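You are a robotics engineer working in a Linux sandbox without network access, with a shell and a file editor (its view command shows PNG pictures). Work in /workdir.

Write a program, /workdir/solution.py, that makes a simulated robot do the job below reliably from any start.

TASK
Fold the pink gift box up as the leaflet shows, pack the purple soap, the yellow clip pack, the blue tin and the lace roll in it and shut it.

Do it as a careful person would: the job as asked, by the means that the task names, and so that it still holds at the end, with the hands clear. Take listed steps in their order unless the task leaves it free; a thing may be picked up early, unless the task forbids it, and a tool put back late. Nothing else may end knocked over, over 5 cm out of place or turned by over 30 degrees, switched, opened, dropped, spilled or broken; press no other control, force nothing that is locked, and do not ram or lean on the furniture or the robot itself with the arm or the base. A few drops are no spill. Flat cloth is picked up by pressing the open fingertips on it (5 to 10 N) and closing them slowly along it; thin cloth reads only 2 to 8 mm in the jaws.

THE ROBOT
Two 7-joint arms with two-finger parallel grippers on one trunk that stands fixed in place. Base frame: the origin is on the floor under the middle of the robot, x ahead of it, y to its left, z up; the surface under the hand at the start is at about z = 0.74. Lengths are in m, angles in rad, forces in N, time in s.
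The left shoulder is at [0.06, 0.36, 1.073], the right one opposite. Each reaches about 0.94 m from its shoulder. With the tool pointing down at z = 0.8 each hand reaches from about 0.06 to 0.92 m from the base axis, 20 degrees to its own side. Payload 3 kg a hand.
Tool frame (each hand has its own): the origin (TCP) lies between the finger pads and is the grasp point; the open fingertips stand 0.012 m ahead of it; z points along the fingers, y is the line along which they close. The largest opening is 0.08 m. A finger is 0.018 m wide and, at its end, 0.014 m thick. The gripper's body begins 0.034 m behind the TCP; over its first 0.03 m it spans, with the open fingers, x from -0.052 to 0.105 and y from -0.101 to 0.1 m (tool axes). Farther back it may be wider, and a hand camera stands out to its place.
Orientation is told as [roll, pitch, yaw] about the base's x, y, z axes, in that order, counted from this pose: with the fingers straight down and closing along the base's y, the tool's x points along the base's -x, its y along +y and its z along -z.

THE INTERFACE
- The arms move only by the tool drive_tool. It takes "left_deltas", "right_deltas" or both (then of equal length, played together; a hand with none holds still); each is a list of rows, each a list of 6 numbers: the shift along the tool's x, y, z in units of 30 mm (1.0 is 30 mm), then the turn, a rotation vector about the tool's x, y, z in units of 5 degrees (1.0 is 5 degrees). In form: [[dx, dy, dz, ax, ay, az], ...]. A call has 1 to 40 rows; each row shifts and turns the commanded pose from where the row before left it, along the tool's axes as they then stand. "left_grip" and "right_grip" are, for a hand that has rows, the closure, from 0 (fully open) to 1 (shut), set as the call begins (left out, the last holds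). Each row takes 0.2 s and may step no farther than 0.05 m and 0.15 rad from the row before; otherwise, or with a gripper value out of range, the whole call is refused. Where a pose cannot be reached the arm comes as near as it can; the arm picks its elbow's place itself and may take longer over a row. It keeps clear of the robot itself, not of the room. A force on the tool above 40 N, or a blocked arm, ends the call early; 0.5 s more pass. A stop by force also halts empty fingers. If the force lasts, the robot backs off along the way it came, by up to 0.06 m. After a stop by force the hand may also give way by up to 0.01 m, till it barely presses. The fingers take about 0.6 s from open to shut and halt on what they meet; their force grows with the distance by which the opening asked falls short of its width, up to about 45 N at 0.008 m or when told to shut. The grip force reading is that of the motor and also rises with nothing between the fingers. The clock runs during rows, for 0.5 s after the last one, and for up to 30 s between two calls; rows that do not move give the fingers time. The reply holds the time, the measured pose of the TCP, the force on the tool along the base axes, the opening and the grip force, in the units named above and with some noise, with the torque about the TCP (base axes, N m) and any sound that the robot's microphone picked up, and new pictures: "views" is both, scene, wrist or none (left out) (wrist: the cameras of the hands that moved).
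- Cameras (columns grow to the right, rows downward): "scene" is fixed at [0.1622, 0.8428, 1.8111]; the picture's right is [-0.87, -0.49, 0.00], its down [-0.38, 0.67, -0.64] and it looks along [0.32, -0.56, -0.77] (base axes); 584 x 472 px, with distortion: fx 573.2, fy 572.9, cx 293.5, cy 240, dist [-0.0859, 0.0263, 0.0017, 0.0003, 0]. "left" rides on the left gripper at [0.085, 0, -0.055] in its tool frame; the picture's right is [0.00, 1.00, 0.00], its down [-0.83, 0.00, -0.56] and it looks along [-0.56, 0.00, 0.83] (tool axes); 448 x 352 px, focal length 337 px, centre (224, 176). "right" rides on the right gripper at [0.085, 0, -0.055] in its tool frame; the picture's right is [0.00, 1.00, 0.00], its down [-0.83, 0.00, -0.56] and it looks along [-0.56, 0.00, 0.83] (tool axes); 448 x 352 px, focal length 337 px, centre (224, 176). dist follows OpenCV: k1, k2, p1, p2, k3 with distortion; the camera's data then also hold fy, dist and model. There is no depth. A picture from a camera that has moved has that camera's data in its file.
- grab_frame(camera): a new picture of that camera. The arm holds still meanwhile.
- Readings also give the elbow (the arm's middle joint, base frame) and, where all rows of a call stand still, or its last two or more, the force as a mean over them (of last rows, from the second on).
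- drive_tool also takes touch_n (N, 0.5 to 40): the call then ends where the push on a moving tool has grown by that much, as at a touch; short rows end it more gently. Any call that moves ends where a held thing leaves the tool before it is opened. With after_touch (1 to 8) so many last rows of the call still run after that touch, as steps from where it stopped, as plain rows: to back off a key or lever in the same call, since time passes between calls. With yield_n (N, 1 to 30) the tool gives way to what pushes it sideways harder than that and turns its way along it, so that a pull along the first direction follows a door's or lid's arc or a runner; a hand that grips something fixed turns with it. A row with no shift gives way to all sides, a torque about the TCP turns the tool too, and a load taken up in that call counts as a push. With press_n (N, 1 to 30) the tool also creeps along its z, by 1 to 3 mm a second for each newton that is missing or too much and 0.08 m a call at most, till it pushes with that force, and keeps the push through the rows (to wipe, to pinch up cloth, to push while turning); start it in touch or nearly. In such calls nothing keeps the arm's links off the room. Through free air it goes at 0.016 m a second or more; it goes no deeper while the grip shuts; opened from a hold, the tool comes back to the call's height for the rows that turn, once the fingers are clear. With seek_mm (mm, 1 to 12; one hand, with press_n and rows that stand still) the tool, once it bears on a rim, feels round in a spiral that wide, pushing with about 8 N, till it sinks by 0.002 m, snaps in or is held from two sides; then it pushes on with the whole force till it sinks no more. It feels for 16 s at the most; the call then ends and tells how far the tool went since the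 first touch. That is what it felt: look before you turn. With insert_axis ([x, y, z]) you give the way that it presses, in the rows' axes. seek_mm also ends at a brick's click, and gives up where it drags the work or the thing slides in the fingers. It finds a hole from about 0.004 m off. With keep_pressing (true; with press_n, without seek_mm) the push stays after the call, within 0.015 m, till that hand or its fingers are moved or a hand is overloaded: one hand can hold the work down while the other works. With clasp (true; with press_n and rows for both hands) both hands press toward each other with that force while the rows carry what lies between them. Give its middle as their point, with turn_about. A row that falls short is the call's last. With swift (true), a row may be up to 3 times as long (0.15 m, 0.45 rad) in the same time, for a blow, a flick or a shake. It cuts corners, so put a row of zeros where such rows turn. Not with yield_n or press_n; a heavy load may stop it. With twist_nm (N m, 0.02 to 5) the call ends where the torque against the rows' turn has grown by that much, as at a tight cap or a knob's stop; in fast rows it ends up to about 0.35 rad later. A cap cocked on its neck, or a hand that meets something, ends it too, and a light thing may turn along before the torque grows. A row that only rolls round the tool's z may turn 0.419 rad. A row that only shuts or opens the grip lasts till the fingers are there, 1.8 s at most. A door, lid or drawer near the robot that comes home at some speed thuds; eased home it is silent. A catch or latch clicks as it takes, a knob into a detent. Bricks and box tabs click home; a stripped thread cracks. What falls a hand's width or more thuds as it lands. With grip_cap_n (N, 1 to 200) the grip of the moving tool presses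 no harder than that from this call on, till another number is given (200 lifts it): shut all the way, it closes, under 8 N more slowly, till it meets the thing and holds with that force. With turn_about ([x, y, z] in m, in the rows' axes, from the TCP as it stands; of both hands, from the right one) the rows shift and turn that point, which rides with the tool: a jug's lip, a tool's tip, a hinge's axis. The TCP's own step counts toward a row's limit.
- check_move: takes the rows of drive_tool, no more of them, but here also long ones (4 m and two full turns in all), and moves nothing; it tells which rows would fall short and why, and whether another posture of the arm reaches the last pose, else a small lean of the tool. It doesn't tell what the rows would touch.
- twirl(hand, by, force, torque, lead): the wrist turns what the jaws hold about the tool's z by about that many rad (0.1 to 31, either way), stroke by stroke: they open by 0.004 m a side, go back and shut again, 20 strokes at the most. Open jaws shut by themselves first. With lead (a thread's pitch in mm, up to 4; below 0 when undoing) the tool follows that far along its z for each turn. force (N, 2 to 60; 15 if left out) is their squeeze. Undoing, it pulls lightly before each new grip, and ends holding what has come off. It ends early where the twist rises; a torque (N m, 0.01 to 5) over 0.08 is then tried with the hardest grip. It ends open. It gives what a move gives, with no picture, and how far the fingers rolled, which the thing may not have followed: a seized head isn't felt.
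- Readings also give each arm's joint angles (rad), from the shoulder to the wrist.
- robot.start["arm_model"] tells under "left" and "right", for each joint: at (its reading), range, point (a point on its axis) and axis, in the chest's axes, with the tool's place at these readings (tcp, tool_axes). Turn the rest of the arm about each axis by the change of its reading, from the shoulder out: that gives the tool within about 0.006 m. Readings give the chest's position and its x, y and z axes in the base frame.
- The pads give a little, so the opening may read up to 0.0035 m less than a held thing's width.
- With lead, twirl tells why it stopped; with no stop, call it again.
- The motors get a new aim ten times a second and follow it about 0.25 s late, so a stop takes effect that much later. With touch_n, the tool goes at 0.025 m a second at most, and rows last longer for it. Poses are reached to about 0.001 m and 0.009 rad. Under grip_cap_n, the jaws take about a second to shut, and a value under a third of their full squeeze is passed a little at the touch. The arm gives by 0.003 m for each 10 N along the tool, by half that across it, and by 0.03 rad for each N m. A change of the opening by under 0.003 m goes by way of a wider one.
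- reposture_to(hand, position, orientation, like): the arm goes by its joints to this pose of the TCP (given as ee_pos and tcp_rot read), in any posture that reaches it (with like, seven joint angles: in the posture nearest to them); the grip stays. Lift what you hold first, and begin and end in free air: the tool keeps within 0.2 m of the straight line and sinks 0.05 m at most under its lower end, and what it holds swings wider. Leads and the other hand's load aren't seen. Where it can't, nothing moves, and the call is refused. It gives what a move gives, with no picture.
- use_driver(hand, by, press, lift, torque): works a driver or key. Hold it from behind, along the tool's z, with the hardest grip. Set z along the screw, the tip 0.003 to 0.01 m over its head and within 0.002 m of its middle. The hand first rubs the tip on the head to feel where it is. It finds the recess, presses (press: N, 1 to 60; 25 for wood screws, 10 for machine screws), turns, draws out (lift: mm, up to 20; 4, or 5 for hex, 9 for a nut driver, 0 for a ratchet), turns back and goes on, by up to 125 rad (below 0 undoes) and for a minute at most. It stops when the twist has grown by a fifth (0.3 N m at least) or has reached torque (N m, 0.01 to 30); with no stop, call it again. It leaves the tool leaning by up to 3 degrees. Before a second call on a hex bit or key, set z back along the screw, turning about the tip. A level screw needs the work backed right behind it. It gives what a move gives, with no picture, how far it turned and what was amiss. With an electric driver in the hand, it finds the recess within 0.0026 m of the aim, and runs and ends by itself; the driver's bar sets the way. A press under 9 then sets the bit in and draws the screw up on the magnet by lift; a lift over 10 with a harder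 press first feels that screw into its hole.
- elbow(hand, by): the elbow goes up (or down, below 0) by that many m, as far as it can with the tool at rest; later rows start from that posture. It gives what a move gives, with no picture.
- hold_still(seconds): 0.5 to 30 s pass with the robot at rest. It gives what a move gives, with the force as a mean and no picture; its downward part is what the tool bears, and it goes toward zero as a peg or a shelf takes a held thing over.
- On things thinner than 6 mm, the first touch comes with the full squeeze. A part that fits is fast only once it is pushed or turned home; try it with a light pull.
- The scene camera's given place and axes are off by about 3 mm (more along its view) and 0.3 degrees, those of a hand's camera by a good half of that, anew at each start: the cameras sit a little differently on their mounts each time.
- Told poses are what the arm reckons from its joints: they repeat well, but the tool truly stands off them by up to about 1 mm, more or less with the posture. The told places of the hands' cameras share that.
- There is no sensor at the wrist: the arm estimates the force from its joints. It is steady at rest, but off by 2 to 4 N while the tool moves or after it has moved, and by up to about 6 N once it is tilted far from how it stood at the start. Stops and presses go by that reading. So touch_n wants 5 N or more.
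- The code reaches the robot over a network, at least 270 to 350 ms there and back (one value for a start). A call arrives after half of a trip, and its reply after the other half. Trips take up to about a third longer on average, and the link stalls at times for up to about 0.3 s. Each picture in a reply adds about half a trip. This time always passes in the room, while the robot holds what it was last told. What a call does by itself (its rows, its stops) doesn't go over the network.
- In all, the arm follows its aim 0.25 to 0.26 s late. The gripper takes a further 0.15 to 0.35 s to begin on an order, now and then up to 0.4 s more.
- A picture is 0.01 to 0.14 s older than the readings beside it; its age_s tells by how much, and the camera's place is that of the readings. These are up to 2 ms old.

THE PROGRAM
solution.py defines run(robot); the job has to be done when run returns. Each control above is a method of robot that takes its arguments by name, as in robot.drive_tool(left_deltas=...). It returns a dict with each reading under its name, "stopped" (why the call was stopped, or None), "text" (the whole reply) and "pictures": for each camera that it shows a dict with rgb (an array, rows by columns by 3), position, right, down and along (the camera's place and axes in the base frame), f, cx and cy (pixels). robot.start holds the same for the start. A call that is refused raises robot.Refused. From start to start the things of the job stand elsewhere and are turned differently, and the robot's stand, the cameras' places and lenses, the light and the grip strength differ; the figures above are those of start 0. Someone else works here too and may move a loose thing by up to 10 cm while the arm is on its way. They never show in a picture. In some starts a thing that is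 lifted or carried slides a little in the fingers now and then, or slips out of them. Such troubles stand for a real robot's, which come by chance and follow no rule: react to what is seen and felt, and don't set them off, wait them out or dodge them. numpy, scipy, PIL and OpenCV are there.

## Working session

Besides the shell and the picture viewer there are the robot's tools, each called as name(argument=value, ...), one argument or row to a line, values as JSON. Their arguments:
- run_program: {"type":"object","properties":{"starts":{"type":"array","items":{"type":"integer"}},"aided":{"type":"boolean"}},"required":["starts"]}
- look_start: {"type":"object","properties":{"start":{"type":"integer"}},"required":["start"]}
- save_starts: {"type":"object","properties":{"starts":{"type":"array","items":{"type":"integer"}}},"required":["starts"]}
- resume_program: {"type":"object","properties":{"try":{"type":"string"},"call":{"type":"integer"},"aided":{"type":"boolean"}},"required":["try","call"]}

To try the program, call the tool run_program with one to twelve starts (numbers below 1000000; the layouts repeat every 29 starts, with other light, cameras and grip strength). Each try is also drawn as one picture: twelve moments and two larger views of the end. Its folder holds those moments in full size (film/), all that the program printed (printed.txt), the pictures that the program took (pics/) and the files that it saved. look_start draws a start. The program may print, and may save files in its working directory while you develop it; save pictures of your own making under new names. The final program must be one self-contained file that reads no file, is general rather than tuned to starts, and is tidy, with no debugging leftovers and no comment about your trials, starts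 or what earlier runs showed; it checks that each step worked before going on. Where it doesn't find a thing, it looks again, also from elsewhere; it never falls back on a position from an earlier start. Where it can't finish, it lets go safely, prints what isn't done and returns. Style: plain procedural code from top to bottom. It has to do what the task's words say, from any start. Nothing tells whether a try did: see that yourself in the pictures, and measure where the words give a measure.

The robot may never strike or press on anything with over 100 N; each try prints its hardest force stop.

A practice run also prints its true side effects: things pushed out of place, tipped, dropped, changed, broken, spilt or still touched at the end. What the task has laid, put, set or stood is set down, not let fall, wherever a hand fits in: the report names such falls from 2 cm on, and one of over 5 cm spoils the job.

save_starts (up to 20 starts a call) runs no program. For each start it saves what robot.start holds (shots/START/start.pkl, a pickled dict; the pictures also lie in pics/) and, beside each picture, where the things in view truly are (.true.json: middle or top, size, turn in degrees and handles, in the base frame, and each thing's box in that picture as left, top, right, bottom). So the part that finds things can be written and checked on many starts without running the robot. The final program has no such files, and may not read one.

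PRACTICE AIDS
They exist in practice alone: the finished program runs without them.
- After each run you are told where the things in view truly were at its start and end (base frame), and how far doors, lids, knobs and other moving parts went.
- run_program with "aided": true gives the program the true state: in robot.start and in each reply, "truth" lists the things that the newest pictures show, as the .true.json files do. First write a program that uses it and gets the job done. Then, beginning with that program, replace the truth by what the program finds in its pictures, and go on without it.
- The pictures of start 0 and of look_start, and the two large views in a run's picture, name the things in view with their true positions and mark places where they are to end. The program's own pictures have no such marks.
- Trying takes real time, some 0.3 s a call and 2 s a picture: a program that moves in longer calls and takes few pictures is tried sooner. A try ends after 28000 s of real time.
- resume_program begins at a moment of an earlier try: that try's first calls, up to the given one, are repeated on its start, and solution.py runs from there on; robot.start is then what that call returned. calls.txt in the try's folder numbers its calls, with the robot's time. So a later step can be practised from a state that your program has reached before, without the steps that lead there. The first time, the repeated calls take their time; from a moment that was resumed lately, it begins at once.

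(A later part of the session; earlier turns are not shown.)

```bash
cd /workdir && sed -n '/^back wall/,$p' runs/084_start55/log.txt | cut -c1-230 | head -48
```

```text
back wall (call 241, real 644)
242 CHECK 1.2s 13 every row is in reach
  carry [474. 160. -50.]
245 t=714 l[93.5 -0.  89.8] F[ 0 -1  0] o40 r[360.  147.1 260.2] F[ 1 -1  0] o80
246 t=716 l[92.1 -0.  27.8] F[ 0 -1  0] o40
247 t=718 l[91.7  0.2 27.8] F[ 0  0 -1] o3/35
248 t=724 l[ 48.  229.1  27.6] F[1 0 1] o3/35
249 t=726 l[92.1  0.2 27.6] F[ 0 -1  0] o30
250 t=728 l[92.7  0.1 79.7] F[-1  0  0] o30
251 t=734 l[-130.   195.1  219.5] F[-1  0  0] o80 r[130.8 -23.2 220.1] F[ 1 -2  0] o80
  look v35 c251 t=734 at[474,159,-50] mm=0.000 err[-0.3,-0.7,0.0] BW=0
252 CHECK 0.6s 13 every row is in reach
255 t=742 l[-99.9 217.9  79.3] F[-1  2  1] o60 r[ 92.  -66.7  80.2] F[-1  0 -1] o40
256 t=745 l[-99.2 187.1  22. ] F[0 1 1] o60 r[ 91.3 -30.   27.6] F[-1  0  1] o40
257 t=746 l[-85.2 184.6  23.6] F[ 3 -6  7] o3/35 r[ 89.7 -28.2  28.2] F[-1  5  0] o3/35
258 t=753 l[-87.4  45.6 122.5] F[ 0 -1  5] o3/35
259 t=761 l[-87.5  45.6 122.5] F[-1 -1  6] o3/35 r[ 91.8 -30.8  28. ] F[ 0 -1  0] o3/35
260 t=765 l[-87.1 130.6 101.9] F[ 1 -3  0] o3/35
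261 t=767 l[-99.2 131.1 102.8] F[ 0 -2 -1] o60 r[ 91.7 -30.2  28.1] F[-1 -2  0] o34
262 t=769 l[-99.7 108.6 164.5] F[0 0 0] o60 r[ 92.2 -65.2  80.3] F[-1  1  0] o34
263 t=775 l[-130.   174.1  218.1] F[0 0 1] o80 r[130.8 -44.5 219.8] F[0 0 0] o80
  look v37 c263 t=775 at[464,155,-49] mm=0.000 err[-0.3,-0.5,-0.2] BW=38
264 CHECK 1.2s 11 every row is in reach
yellow clip pack (call 264, real 706)
265 t=780 l[-313.9  252.   258.5] F[ 0 -1  1] o80 r[ 250.2 -175.   214.6] F[-3 -2 -2] o80
  find v38 c265 L8 [ 510.7 -200.1   60.5] err[-1.3 -1.1]
268 t=790 l[-313.8  252.9  260. ] F[ 1 -1  0] o80 r[ 300.1 -196.4  120.5] F[ 1 -1  0] o58
269 t=793 r[ 299.4 -195.5   38.2] F[ 0 -1 -1] o58
270 t=795 r[ 299.9 -195.5   24.7] F[0 0 2] o58 STOP stopped in row 5 (right hand): the force on the tool changed by as much as was asked; the commanded pose now lies on the row's line, as far along as the tool got
!! yellow clip pack: a finger came down on something
271 t=798 r[ 299.7 -195.9  190.6] F[ 1 -2  0] o58
272 t=805 l[-313.8  252.9  260. ] F[ 0 -1  1] o80 r[ 300.2 -196.8  215.5] F[-2 -2  0] o80
  find v40 c272 L8 [ 506.8 -172.3   58.8] err[ 2.8 -2.3]
275 t=816 l[-313.9  252.9  260. ] F[ 1 -1  2] o80 r[ 276.5 -181.1  120.6] F[-1 -1 -1] o58
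276 t=818 r[ 271.5 -183.2   37.8] F[ 0 -1  0] o58
277 t=820 r[ 272.4 -182.    25.9] F[0 1 1] o58 STOP stopped in row 5 (right hand): the force on the tool changed by as much as was asked; the commanded pose now lies on the row's line, as far along as the tool got
!! yellow clip pack: a finger came down on something
278 t=823 r[ 272.4 -182.4  189.9] F[ 0 -2 -1] o58
279 t=831 l[-313.8  252.8  260. ] F[1 0 1] o80 r[ 276.  -182.6  214.7] F[ 1 -1 -1] o80
  find v42 c279 L8 [ 503.3 -171.1   61.1] err[-0.7 -1.1]
282 t=841 l[-313.7  252.9  260. ] F[1 0 1] o80 r[ 273.8 -183.   121.2] F[-1 -1  0] o58
283 t=844 r[ 271.8 -183.3   38. ] F[-2 -1  0] o58
284 t=845 r[ 272.2 -181.8   25.6] F[ 1 -1  0] o58 STOP stopped in row 5 (right hand): the force on the tool changed by as much as was asked; the commanded pose now lies on the row's line, as far along as the tool got
!! yellow clip pack: a finger came down on something
285 t=848 r[ 271.5 -183.2  189.5] F[-1  0 -1] o58
286 t=856 l[-313.9  252.9  260. ] F[ 1 -1  2] o80 r[ 272.9 -183.9  214.4] F[-1 -2  1] o80
  find v44 c286 L8 [ 503.  -170.6   61.2] err[-1.  -0.6]
289 t=867 l[-313.9  252.9  260. ] F[2 0 2] o80 r[ 272.5 -183.3  121.5] F[0 0 1] o58
```

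```bash
cd /workdir && for s in 33 34; do grep -B4 -A7 "STOP" runs/084_start$s/log.txt | cut -c1-150; echo; done; sed -n '/^278 /,$p' runs/084_start38/log.txt | cut -c1-200 | head -30; grep -h "REFUSED\|UNWIND" runs/084_start*/log.txt | cut -c1-60 | awk '{print $1=="REFUSED"?$0:$2}' | sort | uniq -c
```

```text
249 t=741 l[259.3 -46.9  16. ] F[1 1 1] o58
250 t=744 l[259.3 -46.9  16.1] F[0 2 1] o39/13
251 t=749 l[ 33.4   6.5 130.1] F[ 0 -1 -1] o39/14 r[ 433.  -397.9  259.6] F[-1  0 -2] o80
252 t=753 l[33.8  6.3 68.6] F[0 1 1] o39/14
253 t=757 l[33.1  6.4 14.4] F[0 1 0] o39/14 STOP stopped in row 13 (left hand): the force on the tool changed by as much as was asked; the commanded p
254 t=759 l[33.1  6.4 14.4] F[0 1 0] o46
255 t=761 l[32.7  5.6 74.8] F[ 1  1 -1] o46
256 t=769 l[ 33.3   6.1 214.2] F[ 2  1 -2] o80 r[ 273.  -265.9  260.4] F[-2 -1 -2] o80
  find v37 c256 L3 in[34.2  7.2] y0 err[ 0.7 -1.6]
   box v37 c256 t=769 at[476,132,-50] mm=0.000 err[1.2,-0.9,-0.2] RBE=72/88
259 t=780 l[ -9.    7.4 129.5] F[1 1 1] o4 r[ 226.4 -223.3  260.1] F[-2  0 -2] o80
260 t=782 l[-8.4  7.2 31.4] F[1 0 0] o4
--
316 t=958 l[-324.5  238.9  260.1] F[-1  0  0] o80 r[ 258.1 -129.1  121.1] F[-2  0 -2] o80
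317 t=961 r[ 258.6 -130.4   38.1] F[-3 -1 -2] o80
318 t=963 r[ 258.4 -130.3   16.1] F[-2 -1 -4] o80
319 t=966 r[ 258.3 -130.3   16.2] F[-2 -1 -4] o66/14
320 t=968 l[-326.4  239.4  259.5] F[-1 -1 -2] o80 r[186.7 -92.4  94. ] F[-1  0 -1] o42 STOP stopped in row 8 (right hand): the held thing left the too
321 t=971 l[-324.9  238.9  259.8] F[ 1  0 -1] o80 r[187.8 -92.7  94.1] F[-3 -1 -2] o0
322 t=974 l[-128.7  174.4  220.8] F[ 0  0 -1] o80 r[132.1 -43.1 219.6] F[-1 -1 -2] o80
  look v54 c322 t=974 at[476,133,-50] mm=0.000 err[1.2,-0.1,0.0]
!! purple soap: stopped in row 8 (right hand): the held thing left the tool; the commanded pose is now the measured one
323 t=979 l[-323.   238.2  260.7] F[1 0 0] o80 r[187.8 -93.7 215. ] F[-2  0 -3] o80
  find v55 c323 L8 [ 543.8 -149.9   40.6] err[-0.2  0.1]
326 t=987 l[-325.2  238.8  259.9] F[1 0 0] o80 r[ 259.9 -130.5  121. ] F[-2  0 -2] o80

314 t=920 l[-321.9  241.1  260.4] F[-1  0  2] o80 r[ 425.1 -111.1  120.6] F[0 0 2] o80
315 t=922 r[ 425.5 -111.3   38.3] F[0 0 0] o80
316 t=924 r[ 425.9 -111.    16. ] F[0 1 1] o80
317 t=927 r[ 425.9 -111.    16. ] F[-1  0  1] o66/14
318 t=930 l[-323.9  241.4  260.3] F[-1  0  0] o80 r[311.2 -78.9  93.8] F[-1  0  1] o33 STOP stopped in row 10 (right hand): the held thing left the to
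319 t=932 l[-322.1  241.2  260.8] F[0 3 2] o80 r[313.9 -79.7  93.5] F[0 0 0] o0/6
320 t=935 l[-127.   173.7  220.1] F[1 0 0] o80 r[132.1 -46.7 219.6] F[0 0 2] o80
  look v53 c320 t=935 at[478,138,-50] mm=0.000 err[0.1,-0.6,-0.6]
!! purple soap: stopped in row 10 (right hand): the held thing left the tool; the commanded pose is now the measured one
321 t=940 l[-322.1  238.3  260.3] F[-2  1  1] o80 r[313.5 -78.9 214.2] F[ 0 -1  1] o80
  find v54 c321 L8 [ 658.5 -241.9  107.9] err[-0.5  0.1]
324 t=946 l[-324.1  238.2  260.2] F[-1  1  2] o80 r[ 407.  -108.4  121. ] F[-2  0  1] o80

278 t=763 l[-89.5  55.6 122. ] F[-6  4  2] o24 r[ 93.7 -30.2  27.5] F[3 0 0] o27 q5=127
279 t=767 l[-89.6  18.5 181.5] F[-4  3  0] o24 r[ 99.6 -54.5 166.3] F[0 0 0] o27 STOP stopped in row 12 (right hand): the force on the tool passed its limit at 40 N (the readings are from after the st
280 t=769 l[-92.6 -16.4 207.4] F[-6  6  2] o24 r[101.6 -81.9 201.5] F[ 4 -3 -4] o27 q5=115
281 t=774 l[-151.6   91.5  212.4] F[-1  3  0] o80 r[ 155.  -106.4  206.3] F[0 0 0] o80 q5=163 right hand out of reach, approached as far as the arm can: row 9 (row 9: joint 5, 6 at its end (1 is at th
!! on the way to a look: an arm fell short
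282 UNWIND left [ 127.   54.  -96.  156.   36.   32. -124.] [-17. -16.  35. 155. -45.  36. -67.] None t=780
283 UNWIND right [  -8.   27.   45.  106.  163.  -33. -193.] [ 41.   3.  -7. 141.  33.  16. -53.] None t=784
284 t=788 l[-130.   181.8  219.6] F[-1 -1  2] o80 r[130.4 -36.1 219.6] F[-1  2  0] o80
285 t=797 l[-144.   183.8  299.5] F[1 1 1] o80 r[133.1 -12.1 299.7] F[-1  3 -1] o80
286 t=806 l[-109.9  155.5  379.7] F[-2  0  0] o80 r[ 108.5 -105.7  380. ] F[ 0  2 -1] o80
287 t=815 l[-117.2  152.   239.8] F[0 1 1] o80 r[112.4 -98.  240.2] F[1 1 0] o80
  look v38 c287 t=815 at[432,-18,-43] mm=0.048 err[-4.4,10.8,0.3] BW=51 L=27/40 LF=42/84 RS=105/92 RW=61/48 LBE=49/89 LW=33/47
!! Stopped: the box could not be made out. Not done: folding the box, packing the goods, shutting the lid.
      2 REFUSED reposture_to it found no way there; nothing moved
     23 UNWIND
```

```bash
cd /workdir && for s in 30 32 33 34 36 37 41 43 44 45; do echo "== $s"; grep "  look" runs/084_start$s/log.txt | tail -n 2 | cut -c1-170; grep -B1 "  box v" runs/084_start$s/log.txt | grep find | awk '{printf "%s ", $5" "$6" "$7}' | sed 's/err[^ ]*//g'; echo; done; sed -n '/^shut/,$p' runs/084_start37/log.txt | cut -c1-150 | sed -n 8,32p
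```

```text
== 30
  look v58 c350 t=1054 at[474,93,-71] mm=0.000 err[0.6,0.8,0.6] BW=92/90 L=67/68 LF=104/103 RFE=83/90 RW=87/88 LFE=83/90 LW=90/88
  look v60 c361 t=1094 at[475,93,-72] mm=0.002 err[0.9,-0.1,0.4] BW=90 L=92/92 LF=104/100 RFE=83/90 RW=88/88 LFE=83/90 LW=88/88
in[35. 7.] y-1 in[58.7 6.9] y-1 in[-32. 27.2] y0 in[-56.9 28. ] in[-32.1 -20.6] y-0 in[-57.2 -19.5] y-0 in[3.4 9.8] y-1 
== 32
  look v64 c386 t=1126 at[457,85,-71] mm=0.000 err[-0.4,-0.9,-0.1] BW=90 L=63/64 LF=104/103 RW=88/88 LW=87/87
  look v66 c397 t=1166 at[459,86,-71] mm=0.000 err[-0.1,-0.6,-0.3] BW=87/89 L=95/92 LF=104 RW=88/88 LW=88/88
in[33.6 5.6] y0 in[58.8 5. ] in[-30.8 25.7] y-0 in[-56. 28.1] y-0 in[-32.6 -21.7] y-0 in[-55.8 -19. ] in[2.2 7.1] y-0 
== 33
  look v63 c370 t=1130 at[462,79,-70] mm=0.000 err[0.7,-0.4,-0.5] BW=91 L=69/68 LF=103/103 RW=88/88 LW=89/89
  look v65 c381 t=1170 at[463,79,-70] mm=0.000 err[0.8,-0.4,-0.4] BW=89 L=93/92 LF=103 RW=88/88 LW=88/88
in[34.2 7.2] y0 in[60.4 6.7] y-0 in[-30.5 26.3] y0 in[-54.8 26.6] y0 in[-31.3 -21.5] y0 in[-54.2 -19.6] y-0 in[4.4 7.7] y1 
== 34
  look v62 c365 t=1078 at[483,80,-71] mm=0.000 err[0.1,-0.5,0.2] BW=90 L=62/64 LF=104/103 RW=88/88 LW=86/87
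  look v64 c376 t=1118 at[484,81,-71] mm=0.000 err[-0.8,-1.0,0.0] BW=90 L=92/91 LF=104 RW=88/88 LW=88/88
in[34. 4.5] y-0 in[60.6 5.5] y-0 in[-30.6 25. ] in[-55.2 27.6] y0 in[-31.9 -22.2] y-0 in[-56.2 -20.3] y-0 in[3.1 8. ] 
== 36
  look v63 c374 t=1116 at[473,108,-72] mm=0.000 err[2.0,0.1,0.2] BW=90 L=61/62 LF=103/103 RFE=84/90 RW=89/88 LW=88/87
  look v65 c385 t=1156 at[474,109,-72] mm=0.000 err[2.3,0.5,-0.3] BW=88 L=94/92 LF=103 RFE=84/90 RW=88/88 LW=88/88
in[34.2 5.9] y1 in[61.1 5.3] y0 in[-31.2 27. ] in[-55.3 28.8] y-0 in[-32.1 -20. ] in[-55.6 -18.1] y0 in[5.6 9.2] y-0 
== 37
  look v70 c408 t=1197 at[483,148,-66] mm=0.000 err[-0.0,0.2,0.3] BW=90 L=62/63 LF=101/103 RW=89/87 LW=89/88
  look v72 c419 t=1237 at[484,149,-66] mm=0.000 err[0.3,0.8,0.5] BW=87 L=94/93 LF=101 RW=88/88 LW=88/88
in[32.8 5.9] y1 in[58.6 5.1] y2 in[-33.5 25. ] in[-56.6 26.8] y0 in[-33. -21.5] y0 in[-56.9 -20.1] y-0 in[4.1 8.4] y1 
== 41
  look v66 c380 t=1127 at[451,94,-71] mm=0.000 err[-0.5,-0.3,0.1] BW=91 L=67/68 LF=103/103 RFE=84/90 RW=88/87 LW=89/88
  look v68 c391 t=1166 at[452,94,-71] mm=0.000 err[-0.5,-0.0,-0.1] BW=89 L=93/92 LF=103 RFE=84/90 RW=88/88 LW=88/88
in[32.1 6.5] y-1 in[59.3 6.2] y-0 in[-31.8 25.9] y-0 in[-56.4 28.5] y-0 in[-33.6 -21.3] y0 in[-56.3 -19.9] y0 in[2.3 7.4] y0 
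== 43
  look v66 c385 t=1139 at[503,118,-61] mm=0.000 err[-0.8,0.9,0.3] BW=90 L=61/62 LF=104/103 RW=87/87 LW=89/87
  look v68 c396 t=1179 at[505,119,-61] mm=0.001 err[-0.7,-0.0,0.3] BW=88/89 L=94/93 LF=104 RW=88/88 LW=88/88
in[28.7 8.6] y-1 in[58.4 8.1] y1 in[-33.1 26.4] y0 in[-56.9 27.1] y-0 in[-34.1 -22.4] y-0 in[-57.6 -20.8] y0 in[4.3 8.1] y-1 
== 44
  look v66 c397 t=1173 at[511,109,-57] mm=0.000 err[-0.0,0.6,0.1] BW=90 L=61/62 LF=103/103 RW=88/87 LW=90/89
  look v68 c408 t=1214 at[513,110,-57] mm=0.000 err[0.6,0.8,0.3] BW=88/88 L=95/94 LF=103 RW=88/88 LW=88/88
in[31.9 7.6] y0 in[59.1 7.3] y1 in[-33.1 28.7] y0 in[-57.5 29.5] y0 in[-31.7 -21.1] y0 in[-57.1 -20. ] in[5. 9.2] y0 
== 45
  look v58 c351 t=1066 at[481,87,-70] mm=0.000 err[-0.1,0.2,0.0] BW=91 L=65/66 LF=101/103 RFE=82/90 RW=88/88 LBE=120/90 LW=88/88
  look v60 c362 t=1106 at[482,87,-70] mm=0.000 err[0.3,0.4,0.0] BW=89 L=93/92 LF=101 RFE=82/90 RW=88/88 LFE=94/90 LBE=120/90 LW=88/88
in[33.7 9. ] in[58.8 8. ] in[-33.1 29.2] y-0 in[-55.8 30.2] y0 in[-33.4 -21.3] y0 in[-55.4 -19.3] y-0 in[2.4 9. ] 
384 t=1118 l[-91.3  -0.1  28.4] F[-2 -1 -2] o30
385 t=1119 l[-91.8   0.6  80.1] F[-3  0 -2] o30
386 t=1125 l[-148.4  151.4  219.7] F[ 1 -1 -1] o80 r[146.7 -19.1 220.7] F[0 0 1] o80
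  look v68 c386 t=1125 at[527,160,-60] mm=0.000 err[1.2,0.5,0.1] BW=39 L=0/0 LF=102/103 RW=53/52 LW=53/52
387 CHECK 0.7s 23 every row is in reach
390 t=1134 l[-35.4 229.8 200.7] F[-1 -1 -3] o4 r[ -0.3 -56.7  95.4] F[0 1 2] o50
391 t=1136 r[ -0.4 -56.9  63.7] F[0 1 1] o50
392 t=1138 r[ -0.1 -56.7  58.4] F[ 0 -1 13] o50
393 t=1140 l[-35.  230.2  84.4] F[ 3 -3 -1] o4
394 t=1148 l[-35.2  -4.8 119.3] F[-1  1  0] o4
395 t=1156 l[-35.2  -4.8 119. ] F[-1 -1 -1] o4 r[ -0.2 -56.6  58.4] F[ 0  1 12] o50
396 t=1158 r[ -0.4 -56.9  65.5] F[1 1 1] o50
397 t=1160 r[  60.1 -120.5  110. ] F[0 1 0] o50
398 t=1161 r[200.3 -80.1 150.2] F[-1  0  0] o34
399 t=1165 r[102.1 -12.9 104.6] F[0 0 2] o34
400 t=1167 l[-35.7  20.1 143.9] F[-3 -4  0] o4
401 t=1172 l[-220.1   -0.1  180.9] F[-1 -2 -1] o34
402 t=1176 l[-102.3  -12.8  105.2] F[-1 -3  0] o34
403 t=1181 l[-85.2 -54.4  74.8] F[-1 -1  0] o35/3 r[ 85.4 -55.   74.3] F[1 1 1] o34
404 t=1186 l[-85.2 -54.3  74.8] F[-1  0  0] o35/3 r[ 85.1 -55.1  74.3] F[1 0 1] o34
405 t=1188 l[-90.9 -50.3  86. ] F[-1  0  0] o34 r[ 91.2 -50.6  84.9] F[0 0 1] o34
406 t=1189 l[-91.1 -50.7  86. ] F[-2 -4  0] o34 r[ 90.8 -50.9  85.2] F[1 0 1] o34 STOP stopped in row 1 (left hand): the held thing left the tool; the
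407 t=1190 l[-117.   -38.1  121.2] F[ 0 -3 -1] o34 r[117.8 -37.7 121.5] F[1 2 0] o34
408 t=1197 l[-147.5   86.4  220.3] F[-2 -1 -4] o80 r[147.1 -85.  220.1] F[0 2 0] o80
  look v70 c408 t=1197 at[483,148,-66] mm=0.000 err[-0.0,0.2,0.3] BW=90 L=62/63 LF=101/103 RW=89/87 LW=89/88
```

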